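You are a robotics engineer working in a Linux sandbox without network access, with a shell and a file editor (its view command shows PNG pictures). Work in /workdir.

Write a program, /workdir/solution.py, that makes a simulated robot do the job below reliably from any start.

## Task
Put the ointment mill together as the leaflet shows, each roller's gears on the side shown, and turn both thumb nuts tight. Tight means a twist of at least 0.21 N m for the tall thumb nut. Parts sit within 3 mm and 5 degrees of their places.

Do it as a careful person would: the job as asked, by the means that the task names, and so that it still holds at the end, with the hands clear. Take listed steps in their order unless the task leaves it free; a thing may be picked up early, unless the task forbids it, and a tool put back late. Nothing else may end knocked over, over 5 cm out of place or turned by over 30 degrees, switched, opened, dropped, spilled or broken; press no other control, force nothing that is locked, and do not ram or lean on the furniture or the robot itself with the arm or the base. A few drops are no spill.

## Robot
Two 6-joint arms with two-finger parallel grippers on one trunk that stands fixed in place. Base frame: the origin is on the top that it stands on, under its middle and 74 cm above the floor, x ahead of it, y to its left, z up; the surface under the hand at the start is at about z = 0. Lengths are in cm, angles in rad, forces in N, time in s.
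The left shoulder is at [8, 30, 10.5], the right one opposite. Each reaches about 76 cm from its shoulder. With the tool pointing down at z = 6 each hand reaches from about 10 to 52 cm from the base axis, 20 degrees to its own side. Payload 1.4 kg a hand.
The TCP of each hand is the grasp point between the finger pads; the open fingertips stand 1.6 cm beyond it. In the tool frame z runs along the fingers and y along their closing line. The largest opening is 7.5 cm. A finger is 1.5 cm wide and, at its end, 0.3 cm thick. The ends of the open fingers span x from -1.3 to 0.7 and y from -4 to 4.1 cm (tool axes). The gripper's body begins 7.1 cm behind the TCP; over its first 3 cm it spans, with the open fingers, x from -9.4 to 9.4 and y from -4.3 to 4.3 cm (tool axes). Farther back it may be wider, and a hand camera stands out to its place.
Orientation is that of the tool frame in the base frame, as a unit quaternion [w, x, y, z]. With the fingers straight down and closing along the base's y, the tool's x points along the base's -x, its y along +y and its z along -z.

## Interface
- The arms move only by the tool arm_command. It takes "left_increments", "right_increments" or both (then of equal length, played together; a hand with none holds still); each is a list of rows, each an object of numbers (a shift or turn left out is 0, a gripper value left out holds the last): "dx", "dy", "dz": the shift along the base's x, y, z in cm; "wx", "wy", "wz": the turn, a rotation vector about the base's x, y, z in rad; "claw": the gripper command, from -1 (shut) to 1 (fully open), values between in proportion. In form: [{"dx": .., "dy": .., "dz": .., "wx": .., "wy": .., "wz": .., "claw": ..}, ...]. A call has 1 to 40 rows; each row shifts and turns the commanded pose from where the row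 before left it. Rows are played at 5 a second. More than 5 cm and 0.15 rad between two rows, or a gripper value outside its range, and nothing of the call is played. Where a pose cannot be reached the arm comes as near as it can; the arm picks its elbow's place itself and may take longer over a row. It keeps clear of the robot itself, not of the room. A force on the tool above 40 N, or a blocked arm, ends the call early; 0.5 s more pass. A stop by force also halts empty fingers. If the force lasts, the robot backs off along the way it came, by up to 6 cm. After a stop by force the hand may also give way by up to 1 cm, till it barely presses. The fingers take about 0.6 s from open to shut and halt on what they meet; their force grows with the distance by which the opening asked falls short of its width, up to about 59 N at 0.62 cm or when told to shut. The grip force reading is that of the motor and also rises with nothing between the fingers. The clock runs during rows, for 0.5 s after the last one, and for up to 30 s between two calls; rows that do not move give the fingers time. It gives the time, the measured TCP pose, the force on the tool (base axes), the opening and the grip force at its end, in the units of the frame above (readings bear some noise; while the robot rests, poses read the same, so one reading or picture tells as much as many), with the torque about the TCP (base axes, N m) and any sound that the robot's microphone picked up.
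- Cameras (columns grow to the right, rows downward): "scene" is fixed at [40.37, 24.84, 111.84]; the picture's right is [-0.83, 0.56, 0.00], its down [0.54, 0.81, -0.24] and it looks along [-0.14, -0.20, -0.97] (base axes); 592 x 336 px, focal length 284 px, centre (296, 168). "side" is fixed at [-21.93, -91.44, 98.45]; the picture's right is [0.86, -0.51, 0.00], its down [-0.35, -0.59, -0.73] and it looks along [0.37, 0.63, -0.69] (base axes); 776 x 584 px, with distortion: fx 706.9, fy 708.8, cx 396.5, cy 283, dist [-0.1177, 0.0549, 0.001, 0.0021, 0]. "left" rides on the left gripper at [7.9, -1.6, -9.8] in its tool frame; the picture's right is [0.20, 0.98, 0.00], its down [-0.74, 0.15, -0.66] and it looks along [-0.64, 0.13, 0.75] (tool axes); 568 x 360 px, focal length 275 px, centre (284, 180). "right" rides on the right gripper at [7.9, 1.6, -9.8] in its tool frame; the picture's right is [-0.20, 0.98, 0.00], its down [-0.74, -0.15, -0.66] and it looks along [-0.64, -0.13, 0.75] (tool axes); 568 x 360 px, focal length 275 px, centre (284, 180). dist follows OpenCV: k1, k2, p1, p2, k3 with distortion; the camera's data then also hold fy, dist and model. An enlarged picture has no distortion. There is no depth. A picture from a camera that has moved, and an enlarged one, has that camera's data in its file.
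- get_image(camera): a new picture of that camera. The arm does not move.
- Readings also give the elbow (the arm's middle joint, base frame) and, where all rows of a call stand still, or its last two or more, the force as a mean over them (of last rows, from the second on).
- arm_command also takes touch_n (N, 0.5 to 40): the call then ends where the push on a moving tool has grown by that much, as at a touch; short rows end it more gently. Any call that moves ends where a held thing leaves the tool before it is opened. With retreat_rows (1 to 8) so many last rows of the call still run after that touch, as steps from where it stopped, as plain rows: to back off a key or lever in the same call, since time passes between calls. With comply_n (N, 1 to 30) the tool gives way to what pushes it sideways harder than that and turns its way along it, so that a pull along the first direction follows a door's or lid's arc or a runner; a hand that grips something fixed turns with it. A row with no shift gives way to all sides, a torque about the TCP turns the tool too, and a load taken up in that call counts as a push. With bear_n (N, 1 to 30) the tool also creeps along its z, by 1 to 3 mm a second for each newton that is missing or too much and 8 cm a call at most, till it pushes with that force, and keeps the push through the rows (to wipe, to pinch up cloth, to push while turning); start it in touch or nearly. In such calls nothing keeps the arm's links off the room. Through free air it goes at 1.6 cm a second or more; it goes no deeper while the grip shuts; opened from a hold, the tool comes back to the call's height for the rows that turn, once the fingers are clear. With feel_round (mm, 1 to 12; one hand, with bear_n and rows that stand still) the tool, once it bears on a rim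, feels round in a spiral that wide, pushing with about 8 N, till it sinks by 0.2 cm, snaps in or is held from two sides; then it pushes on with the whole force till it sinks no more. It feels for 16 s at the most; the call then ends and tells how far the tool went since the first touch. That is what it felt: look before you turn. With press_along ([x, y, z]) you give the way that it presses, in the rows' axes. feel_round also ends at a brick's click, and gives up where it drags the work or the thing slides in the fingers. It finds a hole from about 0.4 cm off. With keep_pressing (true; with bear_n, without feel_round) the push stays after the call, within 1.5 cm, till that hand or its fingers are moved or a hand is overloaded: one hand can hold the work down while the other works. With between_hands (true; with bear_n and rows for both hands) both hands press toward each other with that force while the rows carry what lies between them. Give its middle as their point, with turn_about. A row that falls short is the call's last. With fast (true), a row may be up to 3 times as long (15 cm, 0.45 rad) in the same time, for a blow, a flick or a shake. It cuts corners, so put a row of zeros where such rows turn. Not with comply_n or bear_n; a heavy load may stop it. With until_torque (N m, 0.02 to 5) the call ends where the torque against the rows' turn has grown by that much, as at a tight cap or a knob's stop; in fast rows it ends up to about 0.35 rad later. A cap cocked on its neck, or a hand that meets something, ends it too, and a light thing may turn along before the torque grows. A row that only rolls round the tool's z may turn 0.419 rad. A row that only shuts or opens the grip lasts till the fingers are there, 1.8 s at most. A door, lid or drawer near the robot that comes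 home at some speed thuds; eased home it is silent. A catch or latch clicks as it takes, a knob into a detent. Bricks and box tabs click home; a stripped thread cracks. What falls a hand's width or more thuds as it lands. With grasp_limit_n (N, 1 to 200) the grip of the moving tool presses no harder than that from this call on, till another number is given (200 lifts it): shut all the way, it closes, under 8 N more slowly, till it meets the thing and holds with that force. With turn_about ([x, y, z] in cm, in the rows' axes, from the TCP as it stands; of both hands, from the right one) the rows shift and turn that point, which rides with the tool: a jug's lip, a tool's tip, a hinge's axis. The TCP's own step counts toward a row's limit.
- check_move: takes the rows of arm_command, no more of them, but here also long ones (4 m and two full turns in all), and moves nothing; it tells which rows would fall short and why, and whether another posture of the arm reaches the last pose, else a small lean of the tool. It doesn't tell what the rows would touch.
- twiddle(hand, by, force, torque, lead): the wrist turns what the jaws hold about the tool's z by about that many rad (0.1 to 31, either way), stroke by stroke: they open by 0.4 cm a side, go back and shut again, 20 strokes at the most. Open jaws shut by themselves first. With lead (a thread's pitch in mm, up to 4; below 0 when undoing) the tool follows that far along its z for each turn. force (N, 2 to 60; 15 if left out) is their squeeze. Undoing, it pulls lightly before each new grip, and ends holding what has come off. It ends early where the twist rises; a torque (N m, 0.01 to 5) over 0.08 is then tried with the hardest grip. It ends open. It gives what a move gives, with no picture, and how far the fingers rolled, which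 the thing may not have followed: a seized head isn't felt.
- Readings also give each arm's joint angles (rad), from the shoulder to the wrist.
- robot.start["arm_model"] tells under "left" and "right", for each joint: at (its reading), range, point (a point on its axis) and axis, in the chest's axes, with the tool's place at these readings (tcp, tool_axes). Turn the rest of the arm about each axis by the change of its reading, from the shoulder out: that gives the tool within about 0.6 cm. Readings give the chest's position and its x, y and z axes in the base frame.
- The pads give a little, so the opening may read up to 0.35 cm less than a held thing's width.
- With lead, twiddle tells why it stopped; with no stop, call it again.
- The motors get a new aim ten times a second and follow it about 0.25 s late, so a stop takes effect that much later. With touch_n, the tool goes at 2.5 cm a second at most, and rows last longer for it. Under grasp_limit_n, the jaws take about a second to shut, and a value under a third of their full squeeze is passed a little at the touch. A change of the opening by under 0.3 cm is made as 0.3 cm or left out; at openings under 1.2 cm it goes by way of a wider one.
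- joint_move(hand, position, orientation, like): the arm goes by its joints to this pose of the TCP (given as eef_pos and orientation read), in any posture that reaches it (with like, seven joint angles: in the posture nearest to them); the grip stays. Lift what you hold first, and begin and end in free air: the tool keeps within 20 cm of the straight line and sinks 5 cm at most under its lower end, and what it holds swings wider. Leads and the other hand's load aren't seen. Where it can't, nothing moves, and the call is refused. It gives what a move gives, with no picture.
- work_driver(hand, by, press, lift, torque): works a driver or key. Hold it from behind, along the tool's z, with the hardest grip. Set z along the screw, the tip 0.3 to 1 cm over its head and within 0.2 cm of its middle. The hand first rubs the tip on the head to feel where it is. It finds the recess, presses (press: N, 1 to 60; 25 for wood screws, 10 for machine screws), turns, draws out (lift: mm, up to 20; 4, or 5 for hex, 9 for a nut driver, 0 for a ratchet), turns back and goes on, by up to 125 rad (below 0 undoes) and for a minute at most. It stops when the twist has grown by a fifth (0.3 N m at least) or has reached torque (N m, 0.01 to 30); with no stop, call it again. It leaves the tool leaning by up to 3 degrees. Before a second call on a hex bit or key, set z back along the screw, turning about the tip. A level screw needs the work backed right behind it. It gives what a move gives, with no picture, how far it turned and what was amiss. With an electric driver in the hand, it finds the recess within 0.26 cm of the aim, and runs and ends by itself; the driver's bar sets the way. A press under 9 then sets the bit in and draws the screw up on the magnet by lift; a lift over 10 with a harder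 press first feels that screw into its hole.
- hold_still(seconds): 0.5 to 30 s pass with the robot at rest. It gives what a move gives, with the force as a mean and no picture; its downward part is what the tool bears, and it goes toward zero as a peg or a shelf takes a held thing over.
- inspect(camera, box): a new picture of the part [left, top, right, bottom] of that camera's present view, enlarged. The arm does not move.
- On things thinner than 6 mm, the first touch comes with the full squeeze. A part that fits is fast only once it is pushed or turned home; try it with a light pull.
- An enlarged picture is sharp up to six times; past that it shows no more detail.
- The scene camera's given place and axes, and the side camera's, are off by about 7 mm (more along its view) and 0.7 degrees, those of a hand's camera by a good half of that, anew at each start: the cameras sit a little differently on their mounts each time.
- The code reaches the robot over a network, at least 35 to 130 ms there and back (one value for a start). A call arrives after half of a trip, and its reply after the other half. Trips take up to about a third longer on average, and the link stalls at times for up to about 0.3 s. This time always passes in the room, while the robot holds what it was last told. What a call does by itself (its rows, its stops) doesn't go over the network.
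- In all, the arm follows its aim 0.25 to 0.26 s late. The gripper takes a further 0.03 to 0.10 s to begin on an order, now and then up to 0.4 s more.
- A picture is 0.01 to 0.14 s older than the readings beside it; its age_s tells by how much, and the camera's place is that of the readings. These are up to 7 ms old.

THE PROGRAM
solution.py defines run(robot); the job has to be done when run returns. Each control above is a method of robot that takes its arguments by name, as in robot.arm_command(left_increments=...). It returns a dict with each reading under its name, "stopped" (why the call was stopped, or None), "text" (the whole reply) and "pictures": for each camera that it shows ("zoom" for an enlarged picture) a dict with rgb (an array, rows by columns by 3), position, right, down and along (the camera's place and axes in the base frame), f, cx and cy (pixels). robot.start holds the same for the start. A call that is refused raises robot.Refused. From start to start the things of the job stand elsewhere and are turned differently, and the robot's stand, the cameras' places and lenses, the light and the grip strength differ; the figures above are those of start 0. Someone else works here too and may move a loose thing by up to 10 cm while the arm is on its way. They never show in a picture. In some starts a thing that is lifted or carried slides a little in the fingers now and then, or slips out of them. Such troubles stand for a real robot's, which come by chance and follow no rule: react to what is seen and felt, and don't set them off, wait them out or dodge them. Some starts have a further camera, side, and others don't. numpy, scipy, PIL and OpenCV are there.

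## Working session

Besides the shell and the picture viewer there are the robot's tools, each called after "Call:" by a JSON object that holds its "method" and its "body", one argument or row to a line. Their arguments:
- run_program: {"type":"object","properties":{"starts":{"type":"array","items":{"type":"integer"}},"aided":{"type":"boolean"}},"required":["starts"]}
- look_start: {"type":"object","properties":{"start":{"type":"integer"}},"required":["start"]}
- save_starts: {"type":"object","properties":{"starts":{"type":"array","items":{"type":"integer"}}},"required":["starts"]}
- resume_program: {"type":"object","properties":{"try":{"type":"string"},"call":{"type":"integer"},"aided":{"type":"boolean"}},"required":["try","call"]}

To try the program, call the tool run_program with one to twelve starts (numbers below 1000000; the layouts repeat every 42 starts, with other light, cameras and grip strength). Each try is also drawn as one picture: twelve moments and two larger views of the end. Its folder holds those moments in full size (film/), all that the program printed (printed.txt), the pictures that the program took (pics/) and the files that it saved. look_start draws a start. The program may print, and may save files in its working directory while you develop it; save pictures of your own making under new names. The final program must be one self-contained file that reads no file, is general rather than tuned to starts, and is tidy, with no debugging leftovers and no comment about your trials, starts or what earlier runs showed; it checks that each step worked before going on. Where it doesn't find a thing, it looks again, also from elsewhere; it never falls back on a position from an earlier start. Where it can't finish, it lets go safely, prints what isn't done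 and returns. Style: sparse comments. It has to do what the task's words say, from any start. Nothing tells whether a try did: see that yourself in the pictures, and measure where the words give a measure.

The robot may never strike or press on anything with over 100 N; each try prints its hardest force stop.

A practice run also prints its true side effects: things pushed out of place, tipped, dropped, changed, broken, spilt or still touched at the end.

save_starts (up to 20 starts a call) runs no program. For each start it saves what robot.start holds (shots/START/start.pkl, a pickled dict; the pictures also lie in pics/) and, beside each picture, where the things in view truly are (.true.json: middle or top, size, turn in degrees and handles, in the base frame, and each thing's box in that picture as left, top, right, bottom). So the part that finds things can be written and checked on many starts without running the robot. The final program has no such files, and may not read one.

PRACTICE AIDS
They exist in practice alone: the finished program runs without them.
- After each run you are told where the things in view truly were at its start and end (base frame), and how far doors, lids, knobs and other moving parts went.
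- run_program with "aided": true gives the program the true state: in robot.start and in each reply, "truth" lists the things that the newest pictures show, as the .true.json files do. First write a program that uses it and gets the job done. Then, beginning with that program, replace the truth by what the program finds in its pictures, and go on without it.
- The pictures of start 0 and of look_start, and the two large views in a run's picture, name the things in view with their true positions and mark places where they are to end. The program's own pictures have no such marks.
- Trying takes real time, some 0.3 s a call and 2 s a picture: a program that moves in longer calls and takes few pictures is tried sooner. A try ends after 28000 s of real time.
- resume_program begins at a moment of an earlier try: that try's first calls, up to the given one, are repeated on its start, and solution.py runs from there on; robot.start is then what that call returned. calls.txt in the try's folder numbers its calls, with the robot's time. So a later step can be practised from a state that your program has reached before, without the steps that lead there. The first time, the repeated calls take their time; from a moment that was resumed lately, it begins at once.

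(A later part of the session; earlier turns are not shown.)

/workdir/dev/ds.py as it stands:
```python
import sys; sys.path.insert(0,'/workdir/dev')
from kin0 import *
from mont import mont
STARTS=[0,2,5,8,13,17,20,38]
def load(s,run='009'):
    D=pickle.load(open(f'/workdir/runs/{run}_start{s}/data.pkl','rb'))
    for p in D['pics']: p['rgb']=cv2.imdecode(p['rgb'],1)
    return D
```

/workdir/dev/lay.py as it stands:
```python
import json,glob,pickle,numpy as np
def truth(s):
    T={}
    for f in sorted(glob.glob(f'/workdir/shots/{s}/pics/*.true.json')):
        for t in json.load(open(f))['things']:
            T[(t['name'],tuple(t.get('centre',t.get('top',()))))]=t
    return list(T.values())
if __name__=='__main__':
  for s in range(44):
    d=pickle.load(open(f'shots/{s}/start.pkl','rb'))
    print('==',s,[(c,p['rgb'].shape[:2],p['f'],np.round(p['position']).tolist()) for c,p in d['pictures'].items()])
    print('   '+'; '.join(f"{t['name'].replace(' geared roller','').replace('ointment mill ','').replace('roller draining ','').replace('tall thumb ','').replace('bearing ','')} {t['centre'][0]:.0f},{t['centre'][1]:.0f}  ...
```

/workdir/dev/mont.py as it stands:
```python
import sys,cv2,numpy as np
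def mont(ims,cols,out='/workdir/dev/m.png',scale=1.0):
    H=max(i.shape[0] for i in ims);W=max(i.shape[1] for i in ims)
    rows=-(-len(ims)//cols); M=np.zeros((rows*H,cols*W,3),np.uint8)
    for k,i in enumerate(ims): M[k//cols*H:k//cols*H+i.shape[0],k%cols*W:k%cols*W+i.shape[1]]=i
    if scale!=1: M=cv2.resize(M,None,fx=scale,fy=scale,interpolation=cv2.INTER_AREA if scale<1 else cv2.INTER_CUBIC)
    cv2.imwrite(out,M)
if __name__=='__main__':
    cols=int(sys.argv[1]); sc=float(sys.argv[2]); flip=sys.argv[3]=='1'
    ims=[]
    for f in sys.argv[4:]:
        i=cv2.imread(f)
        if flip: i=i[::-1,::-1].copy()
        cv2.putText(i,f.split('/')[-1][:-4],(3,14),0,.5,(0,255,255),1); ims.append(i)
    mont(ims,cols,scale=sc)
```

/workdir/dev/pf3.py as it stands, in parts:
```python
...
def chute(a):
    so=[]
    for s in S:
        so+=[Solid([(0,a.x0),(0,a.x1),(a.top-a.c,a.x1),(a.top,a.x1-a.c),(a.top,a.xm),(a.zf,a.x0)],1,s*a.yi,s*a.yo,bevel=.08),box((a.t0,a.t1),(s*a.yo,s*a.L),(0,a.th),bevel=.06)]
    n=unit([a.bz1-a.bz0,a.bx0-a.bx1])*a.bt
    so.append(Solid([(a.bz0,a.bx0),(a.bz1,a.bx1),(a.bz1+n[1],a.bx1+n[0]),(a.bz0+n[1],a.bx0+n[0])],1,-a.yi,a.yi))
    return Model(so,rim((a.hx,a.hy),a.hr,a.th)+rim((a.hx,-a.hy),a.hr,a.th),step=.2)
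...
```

View /workdir/start0/pics/000_side.png

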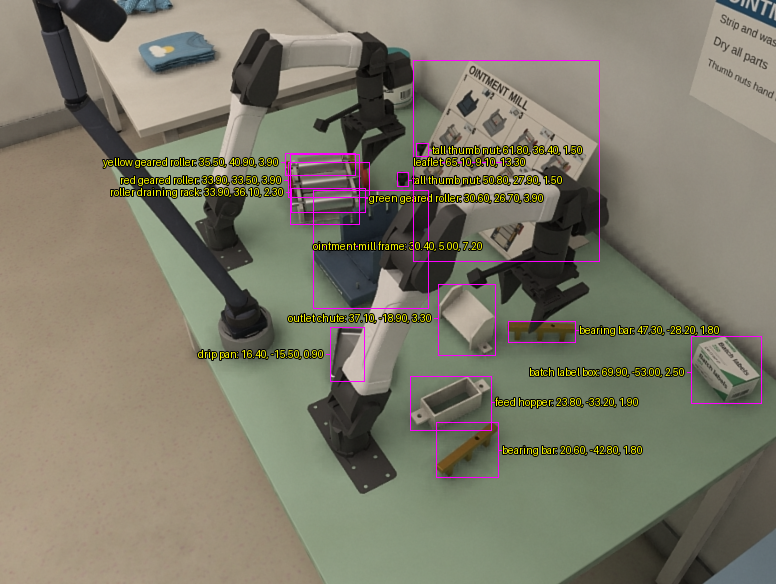

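```bash
cd /workdir && cat dev/pf.py dev/pf2.py dev/pf3.py | head -220; cat dev/e5.py; ls runs; python3 dev/lay.py | cut -c1-330 | grep -v == | head -42
```

```text
from eng import *
from scipy.spatial import cKDTree
from types import SimpleNamespace as NS
def parfit(build,par,V,fixed=(),its=(8,6,4,3,3,3),minq=.35,sig=(1,1,1,.012,.012,.015),show=None,co=True):
    keys=[k for k in par if k not in fixed]; M=build(NS(**par))
    for p in V:
        p['T0']=p['T']
        if co: p['T'],p['sc']=coarse(p,M,p['T'],90 if p['f']>2600 else 60)
        p['T0']=p['T']; p['T'],p['q']=fit(p,M,p['T'],sig)
    for R in its:
        M=build(NS(**par)); tree=cKDTree(np.c_[M.p,M.edge*.5]); dP=[]
        for k in keys:
            M2=build(NS(**{**par,k:par[k]+1e-4})); d,j=cKDTree(np.c_[M2.p,M2.edge*.5]).query(np.c_[M.p,M.edge*.5]); dP.append(np.where(d[:,None]<1e-3,(M2.p[j]-M.p)/1e-4,0))
        dP=np.array(dP); n=len(keys); U=[p for p in V if p['q']>minq]; N=n+6*len(U); H=np.zeros((N,N)); g=np.zeros(N); H[:n,:n]=np.eye(n)/.2**2
        for m,p in enumerate(U):
            P,uv,nn,off,w,e=match(p,M,p['T'],R); J=jac(p,p['T'],P,nn); j=tree.query(np.c_[P,e*.5])[1]
            J=np.c_[np.einsum('kij,ij->ik',dP[:,j],J[:,:3]),J]; ww=w/(1+(off/(R*.35))**2)/4; ix=np.r_[:n,n+6*m:n+6*m+6]
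            H[np.ix_(ix,ix)]+=J.T@(J*ww[:,None]); g[ix]+=J.T@(ww*off); L=np.diag(1/np.array(sig)**2); H[np.ix_(ix[n:],ix[n:])]+=L; g[ix[n:]]+=L@gap(p['T'],p['T0'])
        d=np.linalg.solve(H,g)
        for k,v in zip(keys,d): par[k]+=v
        for m,p in enumerate(U): p['T']=p['T']@nudge(d[n+6*m:n+6*m+6])
        M=build(NS(**par))
        for p in V: p['q']=fit(p,M,p['T'],sig,(3,))[1]
    sd=np.sqrt(np.diag(np.linalg.inv(H)))
    print(', '.join(f'{k}={par[k]:.3f}({s*1000:.0f})' for k,s in zip(keys,sd))); print([round(float(p['q']),2) for p in V])
    return M
S=(1,-1)
def frame(a):
    so=[box((-a.L,a.L),(-a.W,a.W),(a.z0,a.h),bevel=.3)]
    for s in S:
        so+=[drum((a.px,s*a.py),a.pr,2,a.h,a.pz,bevel=.15),drum((a.sx,s*a.sy),a.sr,2,a.top,a.sz,bevel=.15)]
        so.append(box((a.x0,a.x1),(s*a.yi,s*a.yo),(a.h,a.sb)))
        xs=[a.x0]+[a.c+i*a.pitch+k*a.sw for i in (-1,0,1) for k in (-1,1)]+[a.x1]
        for l,r in zip(xs[::2],xs[1::2]):
            so.append(Solid([(a.sb,l),(a.sb,r),(a.top-a.ch,r),(a.top,r-a.ch),(a.top,l+a.ch),(a.top-a.ch,l)],1,s*a.yi,s*a.yo,bevel=.06))
    so+=[box((a.r0,a.r1),(-a.ry,a.ry),(a.h,a.rz)),box((a.b0,a.b1),(-a.yi,a.yi),(a.h,a.bz))]
    return Model(so)
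def bar(a):
    so=[box((-a.L,a.L),(-a.W,a.W),(a.zb,a.top),bevel=.06)]+[box((a.c+i*a.pitch-a.lw,a.c+i*a.pitch+a.lw),(-a.ly,a.ly),(0,a.zb),bevel=.06) for i in (-1,0,1)]
    return Model(so,rim((a.hx,0),a.hr,a.top),step=.2)
def hopper(a):
    so=[]
    for s in S: so+=[box((s*a.xi,s*a.xo),(-a.yo,a.yo),(0,a.top)),box((-a.xi,a.xi),(s*a.yi,s*a.yo),(0,a.top)),box((-a.tw,a.tw),(s*a.yo,s*a.L),(a.t0,a.t1))]
    return Model(so,rim((0,a.hy),a.hr,a.t1)+rim((0,-a.hy),a.hr,a.t1),step=.2)
def nut(a):
    return Model([drum((0,0),a.r1,2,0,a.z1),drum((0,0),a.r2,2,a.z1,a.z2,bevel=.08)],rim((0,0),a.hr,a.z2),step=.2)
def rounded(x,y,r,n=4):
    return [(sx*(x-r)+r*np.cos(t),sy*(y-r)+r*np.sin(t)) for k,(sx,sy) in enumerate(((1,1),(-1,1),(-1,-1),(1,-1))) for t in (k+np.arange(n+1)/n)*PI/2]
def pan(a):
    return Model([Solid(rounded(a.L,a.W,a.r),2,a.z0,a.top,bevel=.08)])
if __name__=='__main__':
    ims=[]
    for name,y0,b,par,fx in [('frame',90,frame,dict(L=10.1,W=8.5,z0=0.05,h=2.4,px=-7.35,py=6.45,pr=.28,pz=4.0,sx=4.7,sy=6.2,sr=.28,sz=14.25,top=11.3,x0=-4,x1=9.2,yi=5.5,yo=6.9,sb=7.7,c=2.6,pitch=4.2,sw=.55,ch=.3,r0=-4.1,r1=-3.8,ry=5,rz=2.7,b0=8.8,b1=9.2,bz=3.8),()),
      ('bar',90,bar,dict(L=6.2,W=.7,zb=2.5,top=3.6,c=0,pitch=4.2,lw=.45,ly=.55,hx=2.1,hr=.38),()),
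      ('hopper',90,hopper,dict(xi=1.9,xo=2.2,yi=4.5,yo=4.8,top=3.8,tw=1.1,L=7.4,t0=2.2,t1=2.6,hy=6.2,hr=.38),()),
      ('nut',0,nut,dict(r1=.7,z1=1.7,r2=1.35,z2=2.9,hr=.3),()),
      ('pan',90,pan,dict(L=6.1,W=5.3,r=.8,z0=.1,top=1.8),('top',))]:
        V=views(name,yaw0=y0); print(name); M=parfit(b,par,V,fx)
        W=sorted([p for p in V if p['tag'][0]=='side'],key=lambda p:-p['q'])
        ims+=[draw(W[0],M,W[0]['T'],{'nut':3,'frame':1,'pan':1}.get(name,1.3))]
        if name=='bar': ims+=[rect(W[0],W[0]['T'],(0,.55*np.sign(inv(W[0]['T'])[1,3]),0),EX,EZ,(-7,7),(-1,6))]
    mont(ims,3)
from pf import *
def chute(a):
    so=[]
    for s in S:
        so+=[Solid([(0,a.x0),(0,a.x1),(a.top,a.x1),(a.top,a.xm),(a.zf,a.x0)],1,s*a.yi,s*a.yo,bevel=.1),box((a.t0,a.t1),(s*a.yo,s*a.L),(0,a.th),bevel=.06)]
    n=unit([a.bz1-a.bz0,a.bx0-a.bx1])*a.bt
    so.append(Solid([(a.bz0,a.bx0),(a.bz1,a.bx1),(a.bz1+n[1],a.bx1+n[0]),(a.bz0+n[1],a.bx0+n[0])],1,-a.yi,a.yi))
    return Model(so,rim((a.hx,a.hy),a.hr,a.th)+rim((a.hx,-a.hy),a.hr,a.th),step=.2)
def rack(a):
    so=[box((-a.W,a.W),(-a.L,a.L),(0,a.h),bevel=.1)]
    ys=[a.c+i*a.pitch for i in (-1,0,1)]
    for y in ys: so+=[drum((y,a.z),a.R,0,-a.B,a.B,bevel=.25)]
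    so+=[drum((ys[0],a.z),a.r,0,-a.e,a.e),drum((ys[1],a.z),a.r,0,-a.e,a.w0),drum((ys[2],a.z),a.r,0,-a.e,a.e)]
    so+=[drum((ys[0],a.z),a.gs,0,a.g0,a.g1),drum((ys[2],a.z),a.gs,0,-a.g0,-a.g1),drum((ys[2],a.z),a.gb,0,a.g0,a.g1),drum((ys[1],a.z),a.gb,0,-a.g0,-a.g1),drum((ys[1],a.z),a.wr,0,a.w0,a.w1,bevel=.2)]
    for s in S:
        so.append(box((s*a.xi,s*a.xo),(a.y0,a.y1),(a.h,a.sb)))
        q=[a.y0]+[y+k*a.sw for y in ys for k in (-1,1)]+[a.y1]
        so+=[box((s*a.xi,s*a.xo),(l,r),(a.sb,a.top)) for l,r in zip(q[::2],q[1::2])]
    return Model(so)
if __name__=='__main__':
    ims=[]
    for name,y0,b,par,fx in [
      ('chute',90,chute,dict(x0=-2.9,x1=2.5,top=6.6,xm=.3,zf=3.6,yi=4.5,yo=5.1,t0=-1.2,t1=1,L=7.4,th=1,bz0=1.8,bx0=-2.7,bz1=5,bx1=2.7,bt=.3,hx=-.1,hy=6.45,hr=.38),()),
      ('rack',0,rack,dict(W=7,L=12.45,h=.4,c=-2.5,pitch=7.5,z=3.9,R=2,B=5.2,r=.45,e=8.3,w0=8.8,w1=10.1,gs=1.8,gb=2.55,g0=7.2,g1=8.2,wr=3.2,xi=5.6,xo=6.4,y0=-12,y1=7,sb=3.45,sw=.55,top=4.5),()),
      ('hopper',90,hopper,dict(xi=1.9,xo=2.2,yi=4.5,yo=4.8,top=3.7,tw=1.2,L=7.4,t0=1.9,t1=2.4,hy=6.25,hr=.38),())]:
        V=views(name,yaw0=y0); print(name); M=parfit(b,par,V,fx,minq=.25)
        W=sorted([p for p in V if p['tag'][0]=='side'],key=lambda p:-p['q'])
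        if name=='chute':
            p=[p for p in W if p['s']==17][0]; ims+=[draw(W[0],M,W[0]['T'],1.3),rect(p,p['T'],(0,5.1*np.sign(inv(p['T'])[1,3]),0),EX,EZ,(-5,5),(-1,8),60)]
        if name=='rack':
            ims+=[draw(p,M,p['T'],1.2) for p in W if p['s'] in(38,0)]
    mont(ims,2)
from pf2 import *
def chute(a):
    so=[]
    for s in S:
        so+=[Solid([(0,a.x0),(0,a.x1),(a.top-a.c,a.x1),(a.top,a.x1-a.c),(a.top,a.xm),(a.zf,a.x0)],1,s*a.yi,s*a.yo,bevel=.08),box((a.t0,a.t1),(s*a.yo,s*a.L),(0,a.th),bevel=.06)]
    n=unit([a.bz1-a.bz0,a.bx0-a.bx1])*a.bt
    so.append(Solid([(a.bz0,a.bx0),(a.bz1,a.bx1),(a.bz1+n[1],a.bx1+n[0]),(a.bz0+n[1],a.bx0+n[0])],1,-a.yi,a.yi))
    return Model(so,rim((a.hx,a.hy),a.hr,a.th)+rim((a.hx,-a.hy),a.hr,a.th),step=.2)
ims=[]
for name,y0,b,par,fx in [
      ('chute',90,chute,dict(x0=-2.8,x1=2.2,top=6.55,c=.3,xm=-.2,zf=3.6,yi=4.6,yo=5.2,t0=-1.4,t1=.6,L=7.4,th=.8,bz0=1.7,bx0=-2.7,bz1=5.3,bx1=2.8,bt=.25,hx=-.4,hy=6.4,hr=.38),('hx',)),
      ('rack',0,rack,dict(W=7,L=12.45,h=.4,c=-2.45,pitch=7.5,z=3.9,R=2.08,B=5.2,r=.49,e=8.3,w0=8.9,w1=10.1,gs=1.65,gb=2.6,g0=7.25,g1=8.15,wr=3.2,xi=5.85,xo=6.65,y0=-12,y1=7,sb=3.4,sw=.55,top=4.5),('z','sb'))]:
        V=views(name,yaw0=y0); print(name); M=parfit(b,par,V,fx,minq=.25,its=(8,8,6,6,4,3,3))
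        W=sorted([p for p in V if p['tag'][0]=='side'],key=lambda p:-p['q'])
        if name=='chute': ims+=[draw(p,M,p['T'],1.2) for p in W if p['s'] in(5,2,17)]
mont(ims,3)
def run(robot):
    D={'truth':robot.start['truth'],'pics':[]}
    st={'r':robot.start}
    X={h:inv(tool(robot.start,h))@campose(robot.start['pictures'][h]) for h in SIDE}
    def jm(h,a):
        T=fk(h,a);x,y,z,w=Ro.from_matrix(T[:3,:3]).as_quat()
        st['r']=robot.joint_move(hand=h,position=T[:3,3].tolist(),orientation=[w,x,y,z])
    def keep(tag,r,k):
        p=dict(r['pictures'][k]); p['rgb']=cv2.imencode('.png',p['rgb'])[1]; p['tag']=tag
        p['state']={k:v for k,v in st['r'].items() if k not in('pictures','text','truth')}; D['pics'].append(p); return r
    def px(p,P):
        c=(np.array(P)-p['position'])@campose(p)[:3,:3]; x=c[...,:2]/c[...,2:]
        if 'dist' in p:
            r2=(x*x).sum(-1,keepdims=True); x=x*(1+p['dist'][0]*r2+p['dist'][1]*r2*r2)
        return x*p['f']+[p['cx'],p['cy']]
    def zoom(cam,c,k,tag):
        H,W=robot.start['pictures'][cam]['rgb'].shape[:2]; s=np.array([W,H])/k/2
        c=np.clip(c,s,[W,H]-s)
        keep(tag,robot.inspect(camera=cam,box=[float(v) for v in np.round([*(c-s),*(c+s)],1).clip(0,[W,H,W,H])]),'zoom')
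    for h in SIDE:
        a=joints(st['r'],h); jm(h,[a[0],0,1.2,1.0,0,0])
    p=robot.start['pictures']['side']; h='right' if p['position'][1]<0 else 'left'
    rng=np.random.default_rng(1)
    for cam in ('side',):
      p=robot.start['pictures'][cam]
      for ax,sg in ((0,1),(1,1),(0,-1),(1,-1),(2,1)):
        best=None
        for t in range(3000):
            P=rng.uniform([15,35,22],[45,65,45])*[1,SIDE[h],1]; d=sg*(p['position']-P); d/=np.linalg.norm(d); u=np.cross(d,rng.normal(size=3)); u/=np.linalg.norm(u)
            R=np.roll(np.array([d,u,np.cross(d,u)]),ax,0).T; a=ik(h,pose(R,P))
            if ok(a,.1) and a[0]*SIDE[h]>0 and a[1]>-.3 and a[1]<1 and (P+R@WR)[2]>25:
                c=abs(a[4])+abs(a[3])*.5
                if best is None or c<best[0]: best=(c,a)
        if best is None: continue
        try: jm(h,best[1])
        except robot.Refused as e: print(e); continue
        for c in (1,-1):
            st['r']=robot.arm_command(**{h+'_increments':[{'claw':c}]*3})
            zoom(cam,px(p,(tool(st['r'],h)@[0,0,-8,1])[:3]),2.2,('grip',h,ax,sg,c))
        robot.arm_command(**{h+'_increments':[{'claw':1}]})
    F=[np.array(t['centre']) for t in D['truth'] if 'frame' in t['name']][0]
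    for h in SIDE: jm(h,[1.2*SIDE[h],-.2,1.2,1.0,0,0])
    for h in SIDE:
        jm(h,[0,-.2,1.2,1.0,0,0]); n=0
        for t in range(40000):
            a=rng.uniform(LO+.08,HI-.08); a[0]=rng.uniform(-.2,1.2)*-SIDE[h]; a[1]=rng.uniform(-.5,1.2); a[3]=rng.uniform(-.3,1.45); a[4]*=.6; T=fk(h,a);C=T@X[h]
            v=(inv(C)@[*F,1])[:3]
            if T[2,3]<20 or C[2,3]<21 or not 14<v[2]<36 or abs(v[0]/v[2])>.6 or abs(v[1]/v[2]+.3)>.2 or T[0,3]>46 or T[0,3]<16: continue
            try: jm(h,a)
            except robot.Refused as e: continue
            st['r']=robot.hold_still(seconds=1)
            keep(('hand',h),robot.get_image(camera=h),h); n+=1
            if n>=24: break
        for j in range(6):
            for sg in (1,-1):
                jm(h,a+np.eye(6)[j]*.06*sg); jm(h,a); st['r']=robot.hold_still(seconds=.5); keep(('hand',h,j,sg),robot.get_image(camera=h),h)
        jm(h,[0,-.2,1.2,1.0,0,0]);jm(h,[1.0*SIDE[h],.2,1.6,1.3,0,0])
        for c in (1,0,-.7):
            st['r']=robot.arm_command(**{h+'_increments':[{'claw':c}]*2})
            keep(('claw',h),robot.get_image(camera=h),h)
            zoom(h,[284,180],2.2,('clawz',h))
    pickle.dump(D,open('data.pkl','wb'))
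002_start1
005_start0
006_start0
006_start1
006_start5
007_start0
008_start3
009_start0
009_start13
009_start17
009_start2
009_start20
009_start38
009_start5
009_start8
010_start0
010_start28
011_start1
011_start2
   drip pan 16,-16 -34; outlet chute 37,-19 -88; feed hopper 24,-33 -1; bar 21,-43 -80; bar 47,-28 -123; red 34,34 -19; yellow 36,41 -19; green 31,27 -19; nut 51,28 -26; nut 62,36 -127; rack 34,36 -19; frame 30,5 -90; leaflet 65,9 -89; batch label box 70,-53 -102
   drip pan 40,-6 98; outlet chute 54,-18 82; feed hopper 17,-12 114; bar 20,3 86; bar 41,-23 -64; red 36,37 3; yellow 35,44 3; green 36,30 3; nut 39,59 179; nut 15,23 13; rack 35,39 3; frame 30,15 -90; leaflet 66,13 -90; batch label box 70,-43 -102
   drip pan 24,-5 57; outlet chute 47,-4 82; feed hopper 23,-24 -133; bar 40,-18 -135; bar 52,-31 -63; red 38,37 2; yellow 36,44 2; green 37,29 2; nut 52,38 -34; nut 29,55 85; rack 37,39 2; frame 30,15 -90; leaflet 66,15 -90; batch label box 70,-43 -102
   drip pan 23,-22 -48; outlet chute 49,-6 -61; feed hopper 28,-44 114; bar 42,-28 170; bar 58,-29 -118; red 38,34 -6; yellow 38,41 -6; green 36,26 -6; nut 23,24 34; nut 57,29 -100; rack 37,36 -6; frame 30,5 -90; leaflet 67,2 -91; batch label box 70,-53 -102
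   drip pan 22,-14 -130; outlet chute 40,-17 -105; feed hopper 36,-36 162; bar 22,-39 -13; bar 56,-33 -138; red 28,28 12; yellow 26,35 12; green 29,20 12; nut 46,18 108; nut 20,40 74; rack 27,30 12; frame 30,5 -90; leaflet 65,7 -93; batch label box 70,-53 -102
   drip pan 21,-15 175; outlet chute 62,-26 -64; feed hopper 23,-36 73; bar 42,-22 93; bar 38,-34 -4; red 38,30 -15; yellow 39,38 -15; green 35,23 -15; nut 17,20 -165; nut 52,38 -18; rack 38,33 -15; frame 30,5 -90; leaflet 65,8 -87; batch label box 70,-53 -102
   drip pan 23,-22 -77; outlet chute 51,-31 112; feed hopper 16,-44 92; bar 64,-31 -47; bar 41,-44 166; red 38,23 -1; yellow 38,31 -1; green 37,16 -1; nut 50,10 74; nut 22,24 58; rack 38,26 -1; leaflet 66,5 -90; frame 30,-5 -90; cream base tub 70,55 -78
   drip pan 34,-17 -76; outlet chute 48,-12 -101; feed hopper 27,-38 -77; bar 53,-26 74; bar 56,-34 -116; red 37,29 13; yellow 34,36 13; green 38,22 13; nut 50,26 145; nut 20,52 -45; rack 36,32 13; frame 30,5 -90; leaflet 66,5 -90; batch label box 70,-53 -102
   drip pan 14,-8 -75; outlet chute 47,-11 -75; feed hopper 25,-30 46; bar 58,-35 -129; bar 40,-27 -128; red 34,34 -1; yellow 33,41 -1; green 33,26 -1; nut 59,40 29; nut 45,48 179; rack 33,36 -1; batch label box 70,-48 -102; frame 30,10 -90
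   drip pan 34,-23 -7; outlet chute 46,-30 98; feed hopper 29,-48 75; bar 21,-34 -6; bar 52,-46 164; red 38,16 -7; yellow 38,24 -7; green 37,9 -7; nut 25,48 -85; nut 53,20 122; rack 38,18 -7; frame 30,-5 -90; leaflet 64,-10 -87; cream base tub 70,55 -78
   drip pan 38,-9 -107; outlet chute 48,10 63; feed hopper 14,-12 -165; bar 27,-32 -141; bar 52,-23 100; red 43,41 16; yellow 40,48 16; green 44,34 16; nut 21,59 91; nut 13,40 -60; rack 41,43 16; frame 30,15 -90; leaflet 66,14 -90; batch label box 70,-43 -102
   drip pan 20,-35 -21; outlet chute 43,-38 -83; feed hopper 12,-52 -29; bar 36,-64 -53; bar 57,-56 -128; red 36,16 7; yellow 34,23 7; green 36,8 7; nut 59,5 -118; nut 12,3 -2; rack 35,18 7; frame 30,-15 -90; leaflet 63,-21 -95; cream base tub 70,45 -78
   drip pan 18,-12 -169; outlet chute 41,-14 157; feed hopper 38,-34 -125; bar 47,-40 -1; bar 54,-18 180; red 35,35 -8; yellow 35,43 -8; green 33,28 -8; nut 30,21 -86; nut 45,14 134; rack 34,38 -8; frame 30,5 -90; leaflet 66,5 -90; batch label box 70,-53 -102
   drip pan 38,-10 25; outlet chute 42,24 79; feed hopper 22,-8 -54; bar 55,-22 99; bar 24,-29 54; red 27,31 3; yellow 25,38 3; green 26,23 3; nut 25,51 163; nut 39,51 -61; rack 26,33 3; frame 25,10 -90; leaflet 61,7 -90; batch label box 65,-48 -102
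   drip pan 18,-18 -147; outlet chute 49,-0 96; feed hopper 28,-38 120; bar 40,-37 179; bar 35,-13 -174; red 45,30 -11; yellow 45,37 -11; green 42,22 -11; nut 15,23 98; nut 16,18 126; rack 44,32 -11; frame 30,5 -90; leaflet 67,4 -91; batch label box 70,-53 -102
   drip pan 34,-35 118; outlet chute 50,-30 81; feed hopper 10,-49 -162; bar 40,-50 126; bar 62,-44 60; red 28,11 -22; yellow 30,18 -22; green 25,4 -22; nut 45,22 -8; nut 47,29 40; rack 28,13 -22; cream base tub 70,45 -78; frame 30,-15 -90
   drip pan 13,2 180; outlet chute 41,-6 -34; feed hopper 23,-12 84; bar 35,-33 -98; bar 56,-22 -31; red 34,48 -22; yellow 36,55 -22; green 31,41 -22; nut 47,15 -120; nut 47,25 77; rack 34,51 -22; batch label box 70,-43 -102; frame 30,15 -90
   drip pan 45,-33 146; outlet chute 44,-62 139; feed hopper 18,-59 -8; bar 16,-46 -79; bar 30,-48 164; red 34,16 6; yellow 33,23 6; green 34,8 6; nut 51,-12 178; nut 45,-5 -149; rack 33,18 6; frame 30,-15 -90; leaflet 66,-15 -90; cream base tub 70,45 -78
   drip pan 24,-14 -173; outlet chute 42,-17 -91; feed hopper 21,-34 94; bar 42,-37 -90; bar 52,-9 -167; red 35,29 -20; yellow 37,36 -20; green 32,22 -20; nut 30,52 -72; nut 54,45 91; rack 35,31 -20; frame 30,5 -90; leaflet 66,5 -90; batch label box 70,-53 -102
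   drip pan 41,-25 -151; outlet chute 55,-47 104; feed hopper 22,-38 175; bar 17,-52 24; bar 42,-46 14; red 31,19 -14; yellow 32,27 -14; green 28,12 -14; nut 46,15 -53; nut 42,42 -67; rack 31,22 -14; frame 30,-5 -90; cream base tub 70,55 -78; leaflet 61,-9 -88
   drip pan 38,-13 175; outlet chute 60,-19 104; feed hopper 18,-11 -175; bar 29,-36 144; bar 40,-32 -173; red 26,39 -1; yellow 25,46 -1; green 24,32 -1; nut 28,23 2; nut 40,28 10; leaflet 58,18 -98; rack 25,42 -1; frame 30,10 -90; batch label box 70,-48 -102
   drip pan 14,-6 -100; outlet chute 37,-9 154; feed hopper 23,-31 -62; bar 36,-23 20; bar 55,-18 -37; red 39,41 13; yellow 37,48 13; green 40,33 13; nut 37,64 -168; nut 52,58 146; rack 38,43 13; frame 30,15 -90; leaflet 65,13 -88; batch label box 70,-43 -102
   drip pan 25,-18 67; outlet chute 43,-15 -87; feed hopper 27,-38 -42; bar 36,-12 -172; bar 48,-31 139; red 29,32 -3; yellow 29,40 -3; green 28,25 -3; nut 26,58 97; nut 55,38 -112; rack 29,35 -3; frame 30,5 -90; leaflet 62,-2 -97; batch label box 70,-53 -102
   drip pan 28,-28 138; outlet chute 51,-36 98; feed hopper 31,-55 -136; bar 43,-33 173; bar 51,-51 -142; red 37,20 -3; yellow 36,27 -3; green 36,12 -3; nut 51,42 77; nut 49,12 110; rack 36,22 -3; frame 30,-5 -90; leaflet 67,-8 -90; cream base tub 70,55 -78
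   drip pan 26,-7 -50; outlet chute 48,-3 49; feed hopper 48,-29 142; bar 37,-22 -2; bar 31,-26 -155; red 32,40 32; yellow 27,45 32; green 35,33 32; nut 47,22 11; nut 58,52 -14; rack 30,41 32; batch label box 70,-43 -102; frame 30,15 -90
   drip pan 17,-11 -113; outlet chute 37,-13 -62; feed hopper 25,-28 -28; bar 52,-0 -20; bar 44,-35 151; red 36,45 21; yellow 33,52 21; green 38,38 21; nut 55,49 177; nut 25,28 180; rack 34,47 21; batch label box 70,-43 -102; frame 30,15 -90
   drip pan 36,-42 -87; outlet chute 50,-23 -98; feed hopper 16,-47 -13; bar 39,-62 8; bar 59,-42 -118; red 30,7 7; yellow 29,15 7; green 30,-0 7; nut 42,21 71; nut 18,27 -143; frame 30,-15 -90; rack 29,10 7; leaflet 66,-15 -90; cream base tub 70,45 -78
   drip pan 24,-3 -64; outlet chute 47,-3 -90; feed hopper 32,-19 -143; bar 60,-12 90; bar 33,-33 65; red 27,40 -14; yellow 28,47 -14; green 25,33 -14; nut 43,27 138; nut 45,42 58; frame 30,15 -90; rack 27,42 -14; leaflet 64,21 -86; batch label box 70,-43 -102
   drip pan 28,-22 -85; outlet chute 47,-29 -165; feed hopper 27,-36 4; bar 61,-44 -104; bar 19,-47 -17; red 44,17 -19; yellow 45,24 -19; green 40,10 -19; nut 33,40 -26; nut 28,8 85; rack 44,20 -19; frame 30,-5 -90; leaflet 66,-5 -90; cream base tub 70,55 -78
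   drip pan 23,-32 87; outlet chute 45,-34 8; feed hopper 16,-53 -53; bar 38,-50 5; bar 46,-45 -48; red 26,8 -34; yellow 30,15 -34; green 21,2 -34; nut 43,18 132; nut 39,32 103; frame 30,-15 -90; rack 27,11 -34; leaflet 67,-15 -91; cream base tub 70,45 -78
   drip pan 16,-3 -90; outlet chute 47,8 81; feed hopper 18,-21 -84; bar 36,-25 -5; bar 56,-12 -117; red 33,39 -10; yellow 34,47 -10; green 31,32 -10; nut 50,45 154; nut 34,60 129; rack 33,42 -10; frame 30,15 -90; leaflet 64,17 -94; batch label box 70,-43 -102
   drip pan 17,-1 96; outlet chute 62,-11 26; feed hopper 36,-22 168; bar 23,-12 64; bar 34,-38 85; red 30,43 -8; yellow 30,51 -8; green 28,36 -8; nut 43,55 -174; nut 33,66 -103; rack 29,46 -8; batch label box 70,-43 -102; frame 30,15 -90; leaflet 57,27 -88
   drip pan 25,-20 -97; outlet chute 48,-1 72; feed hopper 20,-36 73; bar 39,-21 -33; bar 44,-44 -73; red 43,28 5; yellow 42,35 5; green 43,20 5; nut 21,40 79; nut 28,22 0; rack 42,30 5; frame 30,5 -90; leaflet 65,5 -89; batch label box 70,-53 -102
   drip pan 26,-6 -91; outlet chute 42,-13 -145; feed hopper 29,-26 -95; bar 11,-11 -65; bar 60,-18 110; red 31,39 2; yellow 29,46 2; green 30,31 2; nut 57,59 47; nut 39,58 -154; rack 30,41 2; batch label box 65,-43 -102; frame 25,15 -90
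   drip pan 15,-2 170; outlet chute 40,-8 4; feed hopper 28,-24 126; bar 37,-21 175; bar 48,-26 -91; red 37,37 17; yellow 34,44 17; green 38,30 17; nut 14,53 108; nut 23,57 -32; rack 35,39 17; frame 30,15 -90; leaflet 64,14 -92; batch label box 70,-43 -102
   drip pan 29,-4 151; outlet chute 45,-13 110; feed hopper 25,-23 -173; bar 42,-34 154; bar 27,-33 -39; red 43,44 16; yellow 40,51 16; green 44,36 16; nut 46,18 -121; nut 24,43 69; rack 41,46 16; batch label box 70,-43 -102; frame 30,15 -90
   drip pan 56,-19 169; outlet chute 41,-5 -100; feed hopper 37,-39 110; bar 26,-17 -120; bar 50,-37 -39; red 26,35 29; yellow 22,42 29; green 29,28 29; nut 43,24 1; nut 34,63 -157; rack 24,37 29; frame 25,10 -90; leaflet 60,11 -88; batch label box 65,-48 -102
   drip pan 22,-9 97; outlet chute 43,-12 -94; feed hopper 25,-24 48; bar 28,0 83; bar 61,-24 -155; red 39,45 -24; yellow 41,52 -24; green 35,39 -24; nut 23,41 147; nut 43,29 -145; rack 39,48 -24; batch label box 70,-43 -102; frame 30,15 -90; leaflet 62,6 -93
   drip pan 26,-6 -43; outlet chute 49,20 86; feed hopper 46,-25 143; bar 20,-22 -1; bar 58,-21 -153; red 38,42 1; yellow 37,49 1; green 37,34 1; nut 52,31 77; nut 10,49 -143; rack 37,44 1; batch label box 70,-43 -102; frame 30,15 -90
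   drip pan 24,-11 -47; outlet chute 59,-15 142; feed hopper 24,-34 79; bar 40,-13 -163; bar 47,-34 -46; red 34,36 0; yellow 33,44 0; green 33,29 0; nut 46,30 -106; nut 21,53 41; rack 33,39 0; frame 30,15 -90; leaflet 65,16 -92; batch label box 70,-43 -102
   drip pan 18,-20 -8; outlet chute 42,-9 -119; feed hopper 39,-36 52; bar 59,-21 -34; bar 28,-2 115; red 42,41 -4; yellow 41,49 -4; green 40,34 -4; nut 45,66 -41; nut 27,34 -12; rack 41,44 -4; frame 30,15 -90; leaflet 63,10 -87; batch label box 70,-43 -102
   drip pan 23,-26 112; outlet chute 47,-20 16; feed hopper 43,-38 -104; bar 32,-49 -32; bar 63,-39 39; red 34,20 24; yellow 30,26 24; green 36,13 24; nut 44,45 176; nut 50,21 -58; rack 32,22 24; frame 30,-5 -90; leaflet 66,-5 -90; cream base tub 70,55 -78
```

```bash
cd /workdir && ls runs/005_start0 runs/005_start0/pics runs/007_start0/pics runs/002_start1/pics | head -70; python3 - <<'E'
import sys; sys.path.insert(0,'dev')
from ds import *
D=load(2)
print([p['tag'] for p in D['pics']])
ims=[p['rgb'][::-1,::-1,::-1] for p in D['pics'] if p['tag'][0] in('hand','claw')]
print(len(ims))
mont(ims[:2]+ims[-4:],3)
E
```

```text
runs/002_start1/pics:
000_left.json
000_left.png
000_right.json
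000_right.png
000_scene.json
000_scene.png
000_side.json
000_side.png

runs/005_start0:
calls.txt
film
film.png
pics
printed.txt
solution.py

runs/005_start0/pics:
000_left.json
000_left.png
000_right.json
000_right.png
000_scene.json
000_scene.png
000_side.json
000_side.png
002_zoom.json
002_zoom.png
003_zoom.json
003_zoom.png
004_zoom.json
004_zoom.png
005_zoom.json
005_zoom.png
006_zoom.json
006_zoom.png
007_zoom.json
007_zoom.png
008_zoom.json
008_zoom.png
009_zoom.json
009_zoom.png

runs/007_start0/pics:
000_left.json
000_left.png
000_right.json
000_right.png
000_scene.json
000_scene.png
000_side.json
000_side.png
['scene', 'tile', 'tile', 'tile', 'tile', 'tile', ('scene', 0, 'drip pan'), ('scene', 1, 'outlet chute'), ('scene', 2, 'feed hopper'), ('scene', 3, 'bearing bar'), ('scene', 4, 'bearing bar'), ('scene', 8, 'tall thumb nut'), ('scene', 9, 'tall thumb nut'), ('scene', 10, 'roller draining rack'), ('scene', 11, 'ointment mill frame'), ('scene', 12, 'leaflet'), ('side', 0, 'drip pan'), ('side', 1, 'outlet chute'), ('side', 2, 'feed hopper'), ('side', 3, 'bearing bar'), ('side', 4, 'bearing bar'), ('side', 8, 'tall thumb nut'), ('side', 9, 'tall thumb nut'), ('side', 10, 'roller draining rack'), ('side', 11, 'ointment mill frame'), ('side', 12, 'leaflet'), ('hand', 'left'), ('hand', 'left'), ('hand', 'left'), ('hand', 'left'), ('hand', 'left'), ('hand', 'left'), ('hand', 'left'), ('hand', 'left'), ('hand', 'left'), ('hand', 'left'), ('claw', 'left'), ('claw', 'left'), ('claw', 'left'), ('claw', 'left'), ('claw', 'left'), ('hand', 'right'), ('hand', 'right'), ('hand', 'right'), ('hand', 'right'), ('hand', 'right'), ('hand', 'right'), ('hand', 'right'), ('claw', 'right'), ('claw', 'right'), ('claw', 'right'), ('claw', 'right'), ('claw', 'right')]
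27
```

View /workdir/dev/m.png

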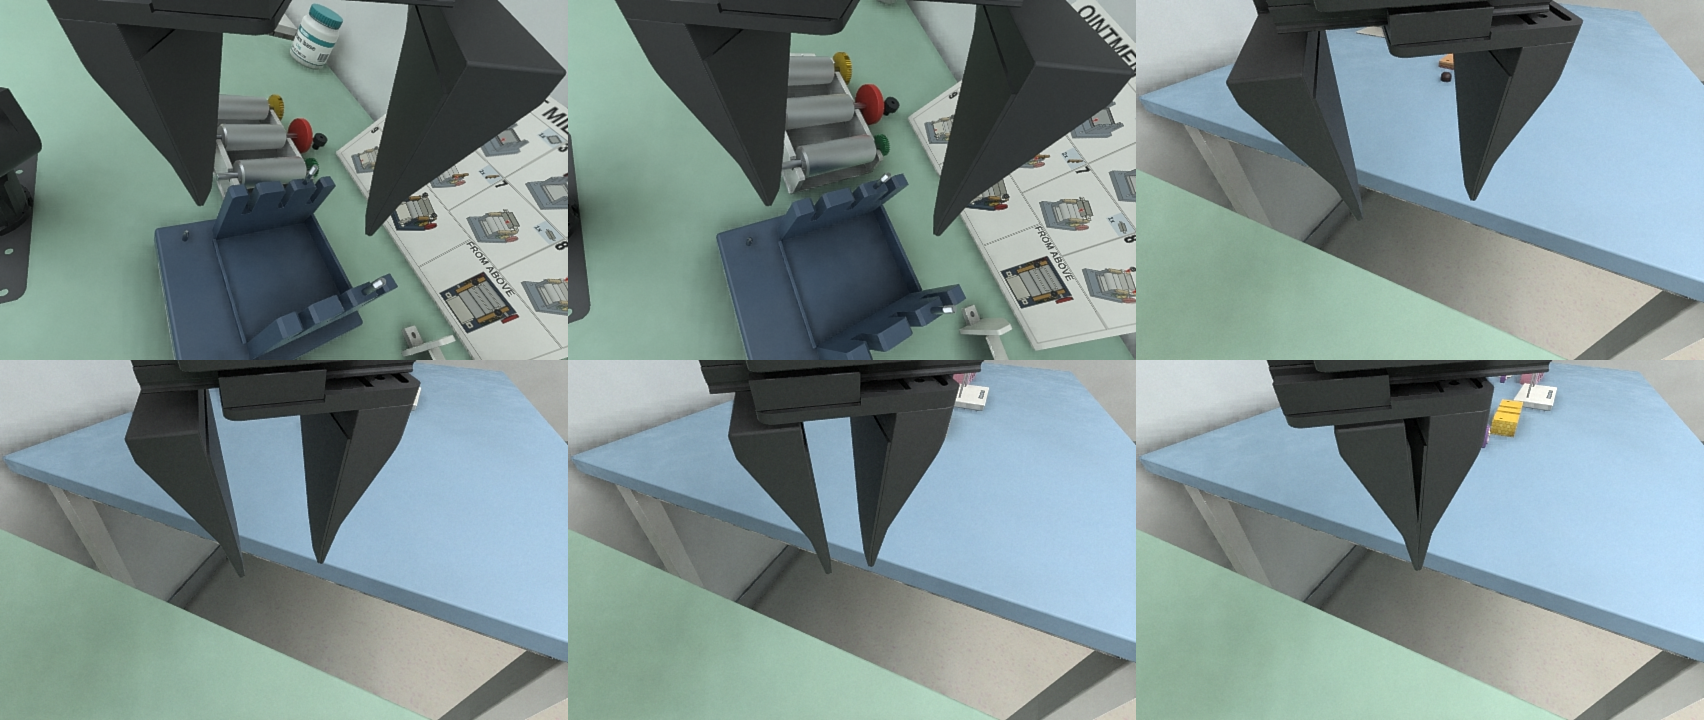

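```bash
cd /workdir && python3 - <<'E'
import pickle,collections,numpy as np,sys
sys.path.insert(0,'dev')
from lay import truth
C=collections.Counter(); F=collections.defaultdict(list)
for s in range(60):
    d=pickle.load(open(f'shots/{s}/start.pkl','rb'))
    for c,p in d['pictures'].items():
        C[c,p.get('model'),'dist' in p]+=1; F[c].append((p['f'],*p['rgb'].shape[:2],p['cx'],p['cy']))
print(C)
for c in F: print(c,np.min(F[c],0),np.max(F[c],0))
print({k:v for k,v in d['pictures']['left'].items() if k!='rgb'}); print(d['left_orientation'],d['left_eef_pos'])
for t in truth(0): print(t['name'],t['centre'],t['size'],[k for k in t if k not in('name','centre','size','yaw','box')])
E
cat > src/a_base.py <<'E'
"""Assembles the ointment mill: pan, three rollers, two bars, hopper, two thumb nuts, chute."""
import itertools

import cv2
import numpy as np
from scipy.optimize import least_squares
from scipy.spatial.transform import Rotation

cv2.setNumThreads(1)
PI = np.pi
EX, EY, EZ = np.eye(3)
BOTH = (1, -1)
norm = np.linalg.norm
rng = np.random.default_rng(0)


class Trouble(Exception):
    """A step did not work."""


# ---------------------------------------------------------------- poses (4 x 4, or stacks of them)

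def turn(axis, angle):
    i, j = (axis + 1) % 3, (axis + 2) % 3
    T = np.zeros(np.shape(angle) + (4, 4))
    T[..., axis, axis] = T[..., 3, 3] = 1
    T[..., i, i] = T[..., j, j] = np.cos(angle)
    T[..., j, i] = np.sin(angle)
    T[..., i, j] = -T[..., j, i]
    return T


def rx(angle):
    return turn(0, angle)


def ry(angle):
    return turn(1, angle)


def rz(angle):
    return turn(2, angle)


def shift(x=0.0, y=0.0, z=0.0):
    T = np.zeros(np.broadcast(x, y, z).shape + (4, 4)) + np.eye(4)
    T[..., 0, 3], T[..., 1, 3], T[..., 2, 3] = x, y, z
    return T


def pose(R, p=(0, 0, 0)):
    T = shift(*p)
    T[:3, :3] = R
    return T


def inv(T):
    return np.linalg.inv(T)


def apply(T, P):
    P = np.asarray(P, float)
    return P @ T[..., :3, :3].swapaxes(-1, -2) + (T[..., :3, 3] if P.ndim == 1 else T[..., None, :3, 3])


def unit(v):
    v = np.asarray(v, float)
    return v / np.maximum(norm(v, axis=-1, keepdims=True), 1e-12)


def rotvec(T):
    return Rotation.from_matrix(T[..., :3, :3]).as_rotvec()


def nudge(d):
    """The pose given by a shift d[:3] and a rotation vector d[3:]."""
    return pose(cv2.Rodrigues(np.array(d[3:], float))[0], d[:3])


def gap(A, B):
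    """The nudge, in the axes of A, that leads from A to B."""
    D = inv(A) @ B
    return np.concatenate([D[..., :3, 3], rotvec(D)], -1)


def about(point, T):
    return shift(*point) @ T @ shift(*-np.asarray(point))


E
cat > src/d_arm.py <<'E'
# ---------------------------------------------------------------- arms

LOW = np.array([-2.4, -1.2, 0.5, -1.5, -1.3, -2.03])
HIGH = np.array([2.4, 1.9, 2.9, 1.5, 1.3, 2.03])
WRIST_TO_TOOL = ry(PI) @ shift(4.4, 0, 16.63)
FRICTION = np.array([0.010, 0.020, 0.022, 0.022, 0.015, 0.015])
BREAKAWAY = np.array([0.028, 0.050, 0.048, 0.048, 0.045, 0.035])
FULL_OPENING = 7.5


class Arm:
    """One arm. Its true joint angles q are those read plus offsets that are found by looking."""

    def __init__(self, robot, name, side):
        self.robot, self.name, self.side = robot, name, side
        self.base = shift(6, 30 * side, 10.5)
        self.offset, self.sag = np.zeros(6), np.zeros(6)
        self.note(robot.start)
        self.aim = self.read
        self.mount = inv(self.tool) @ camera_pose(robot.start["pictures"][name])

    def links(self, q):
        q = np.asarray(q, float)
        shoulder = self.base @ rz(q[..., 0]) @ shift(2) @ ry(q[..., 1])
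        elbow = shoulder @ shift(z=26.4) @ ry(q[..., 2] - PI / 2)
        forearm = elbow @ shift(24.5, 0, 6) @ ry(q[..., 3] - PI / 2)
        return shoulder, elbow, forearm, forearm @ shift(z=-7.4) @ rx(q[..., 4]) @ rz(q[..., 5]) @ WRIST_TO_TOOL

    def fk(self, q):
        return self.links(q)[3]

    def ik(self, T):
        W = inv(self.base) @ T @ inv(WRIST_TO_TOOL)
        swing = np.arctan2(W[..., 1, 3], W[..., 0, 3])
        W = rz(-swing) @ W
        pitch = np.arctan2(W[..., 0, 2], W[..., 2, 2])
        r, z = W[..., 0, 3] - 2 + 7.4 * np.sin(pitch), W[..., 2, 3] + 7.4 * np.cos(pitch)
        upper, fore = 26.4, np.hypot(24.5, 6)
        bend = np.arccos(np.clip((r * r + z * z - upper ** 2 - fore ** 2) / (2 * upper * fore), -1, 1))
        lean = np.arctan2(r, z) - np.arctan2(fore * np.sin(bend), upper + fore * np.cos(bend))
        bend = bend + np.arctan2(6, 24.5)
        return np.stack([swing, lean, bend, pitch + PI - lean - bend, -np.arcsin(np.clip(W[..., 1, 2], -1, 1)),
                         np.arctan2(W[..., 1, 0], W[..., 1, 1])], -1)

    def reserve(self, q):
        """How far these angles are from the joints' ends."""
        return np.minimum(q - self.offset - LOW, HIGH + self.offset - q).min(-1)

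    @property
    def q(self):
        return self.read + self.offset

    @property
    def tool(self):
        return self.fk(self.q)

    def note(self, reply):
        w, x, y, z = reply[self.name + "_orientation"]
        self.read = self.ik(pose(Rotation.from_quat([x, y, z, w]).as_matrix(), reply[self.name + "_eef_pos"]))
        self.opening = reply[self.name + "_gripper_width"]
        self.force, self.moment = (np.array(reply[self.name + key]) for key in ("_ft_force", "_moment"))

    def command(self, rows, **options):
        reply = self.robot.arm_command(**{self.name + "_increments": rows}, **options)
        self.note(reply)
        return reply["stopped"] or next((key for key in reply if "out of reach" in key), None)

    def play(self, aims):
        """Drives the motors through these aims, a row for each where the step allows."""
        rows = []
        for aim in np.clip(aims, LOW - 0.025, HIGH + 0.025):
            for n in itertools.count(2):
                T = self.fk(np.linspace(self.aim, aim, n))
                moves, turns = np.diff(T[:, :3, 3], axis=0), rotvec(T[1:] @ inv(T[:-1]))
                if norm(moves, axis=1).max() < 4.9 and norm(turns, axis=1).max() < 0.147:
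                    break
            rows += [dict(zip(("dx", "dy", "dz", "wx", "wy", "wz"), row)) for row in np.c_[moves, turns].tolist()]
            self.aim = aim
        for first in range(0, len(rows), 40):
            stopped = self.command(rows[first:first + 40])
            if stopped:
                self.aim = self.read
                raise Trouble(f"the {self.name} arm stopped: {stopped}")

    def jump(self, q):
        """Goes there by the robot's own joint move, after which the motors' aim is known exactly."""
        T = self.fk(q - self.offset)
        x, y, z, w = Rotation.from_matrix(T[:3, :3]).as_quat()
        self.note(self.robot.joint_move(hand=self.name, position=T[:3, 3].tolist(), orientation=[w, x, y, z]))
        self.aim = q - self.offset

    def follow(self, path):
        """Follows joint angles, with each motor's aim leading by its friction."""
        path = np.vstack([self.q, path])
        lead = FRICTION * np.clip(np.diff(path, axis=0) / 0.001, -1, 1)
        path = path - self.offset + self.sag
        self.play([path[0] + 0.7 * lead[0], *(path[1:] + lead), path[-1] + lead[-1], path[-1]])

E
cat > dev/e7.py <<'E'
def camera_pose(p):
    U,_,V=np.linalg.svd(np.array([p['right'],p['down'],p['along']]).T)
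    return pose(U@V,p['position'])
def run(robot):
    np.set_printoptions(precision=1,suppress=True,linewidth=170)
    L=open('log.txt','w')
    A={n:Arm(robot,n,s) for n,s in (('left',1),('right',-1))}
    for a in A.values(): a.jump(np.array([a.q[0],0,1.2,1,0,0]))
    def rep(tag,a,q): print(tag,(a.q-q)*1e3,(a.tool-a.fk(q))[:3,3]*10,file=L,flush=True)
    for a,q0 in ((A['left'],np.array([.1,.1,1.35,1.15,.2,.5])),(A['right'],np.array([-.5,.55,.9,1.0,-.3,-.5]))):
        a.follow(np.linspace(a.q,q0,8)[1:]); rep('go',a,q0); print(a.tool[:3,3],file=L)
        way=np.array([1,1,1,-1,1,1])
        for name,pat in (('A',[-BREAKAWAY,-BREAKAWAY,0*FRICTION,FRICTION,FRICTION,0*FRICTION]),('B',[-BREAKAWAY*1.25,-BREAKAWAY*.5,FRICTION,FRICTION,FRICTION,0*FRICTION])):
            for t in range(4):
                q=q0+rng.normal(size=6)*.006
                for i in range(3):
                    a.play(q+a.sag+way*np.array(pat)); rep(f'{name}{t}{i}',a,q); a.sag+=q-a.q
        for i in range(4):
            q=a.q; a.play([a.aim+np.eye(6)[1]*(.03 if i==0 else .01)]); rep('j2',a,q)
        a.sag*=0
        for d in ((0,0,3),(0,0,-3),(0,2,0),(2,0,0),(0,0,1),(0,0,-1),(-2,-2,0)):
            P=a.ik(shift(*np.linspace((0,0,0),d,4)[1:].T)@a.tool); a.follow(P); rep(f'line{d}',a,P[-1])
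E
cat src/a_base.py src/d_arm.py dev/e7.py > solution.py
```

```text
Counter({('scene', None, False): 60, ('right', None, False): 60, ('left', None, False): 60, ('side', 'radial', True): 60})
scene [266.1 336.  592.  296.  168. ] [461.6 336.  592.  296.  168. ]
right [275. 360. 568. 284. 180.] [275. 360. 568. 284. 180.]
left [275. 360. 568. 284. 180.] [275. 360. 568. 284. 180.]
side [448.8 584.  776.  396.5 283. ] [706.9 584.  776.  396.5 283. ]
{'position': array([31.89, 27.74, 21.56]), 'right': array([-0.2075,  0.9781, -0.0154]), 'down': array([0.7452, 0.1682, 0.6453]), 'along': array([ 0.6338,  0.1225, -0.7637]), 'f': 275.0, 'cx': 284.0, 'cy': 180.0, 'age_s': 0.024}
[-0.006, -0.002, 1.0, -0.009] [39.68, 29.23, 11.62]
drip pan [16.4, -15.5, 0.9] [10.6, 12.2, 1.8] ['tilt', 'foot_top_z']
outlet chute [37.1, -18.9, 3.3] [14.8, 5.8, 6.6] ['tilt', 'foot_top_z']
feed hopper [23.8, -33.2, 1.9] [14.8, 4.4, 3.8] ['tilt', 'foot_top_z']
bearing bar [20.6, -42.8, 1.8] [1.4, 12.4, 3.6] ['tilt', 'foot_top_z']
bearing bar [47.3, -28.2, 1.8] [1.4, 12.4, 3.6] ['tilt', 'foot_top_z']
red geared roller [33.9, 33.5, 3.9] [18.4, 6.4, 6.4] ['tilt', 'foot_top_z']
yellow geared roller [35.5, 40.9, 3.9] [16.6, 5.1, 5.1] ['tilt', 'foot_top_z']
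green geared roller [30.6, 26.7, 3.9] [16.6, 4.1, 4.1] ['tilt', 'foot_top_z']
tall thumb nut [50.8, 27.9, 1.5] [2.8, 2.7, 2.9] ['tilt', 'foot_top_z']
tall thumb nut [61.8, 36.4, 1.5] [2.8, 2.7, 2.9] ['tilt', 'foot_top_z']
roller draining rack [33.9, 36.1, 2.3] [14.0, 24.9, 4.5] ['tilt', 'foot_top_z']
ointment mill frame [30.4, 5.0, 7.2] [17.0, 20.2, 14.3] ['tilt', 'foot_top_z']
leaflet [65.1, 9.1, 13.3] [42.0, 19.3, 26.5] ['tilt', 'foot_top_z']
batch label box [69.9, -53.0, 2.5] [10.0, 6.0, 5.0] ['tilt', 'foot_top_z']
```

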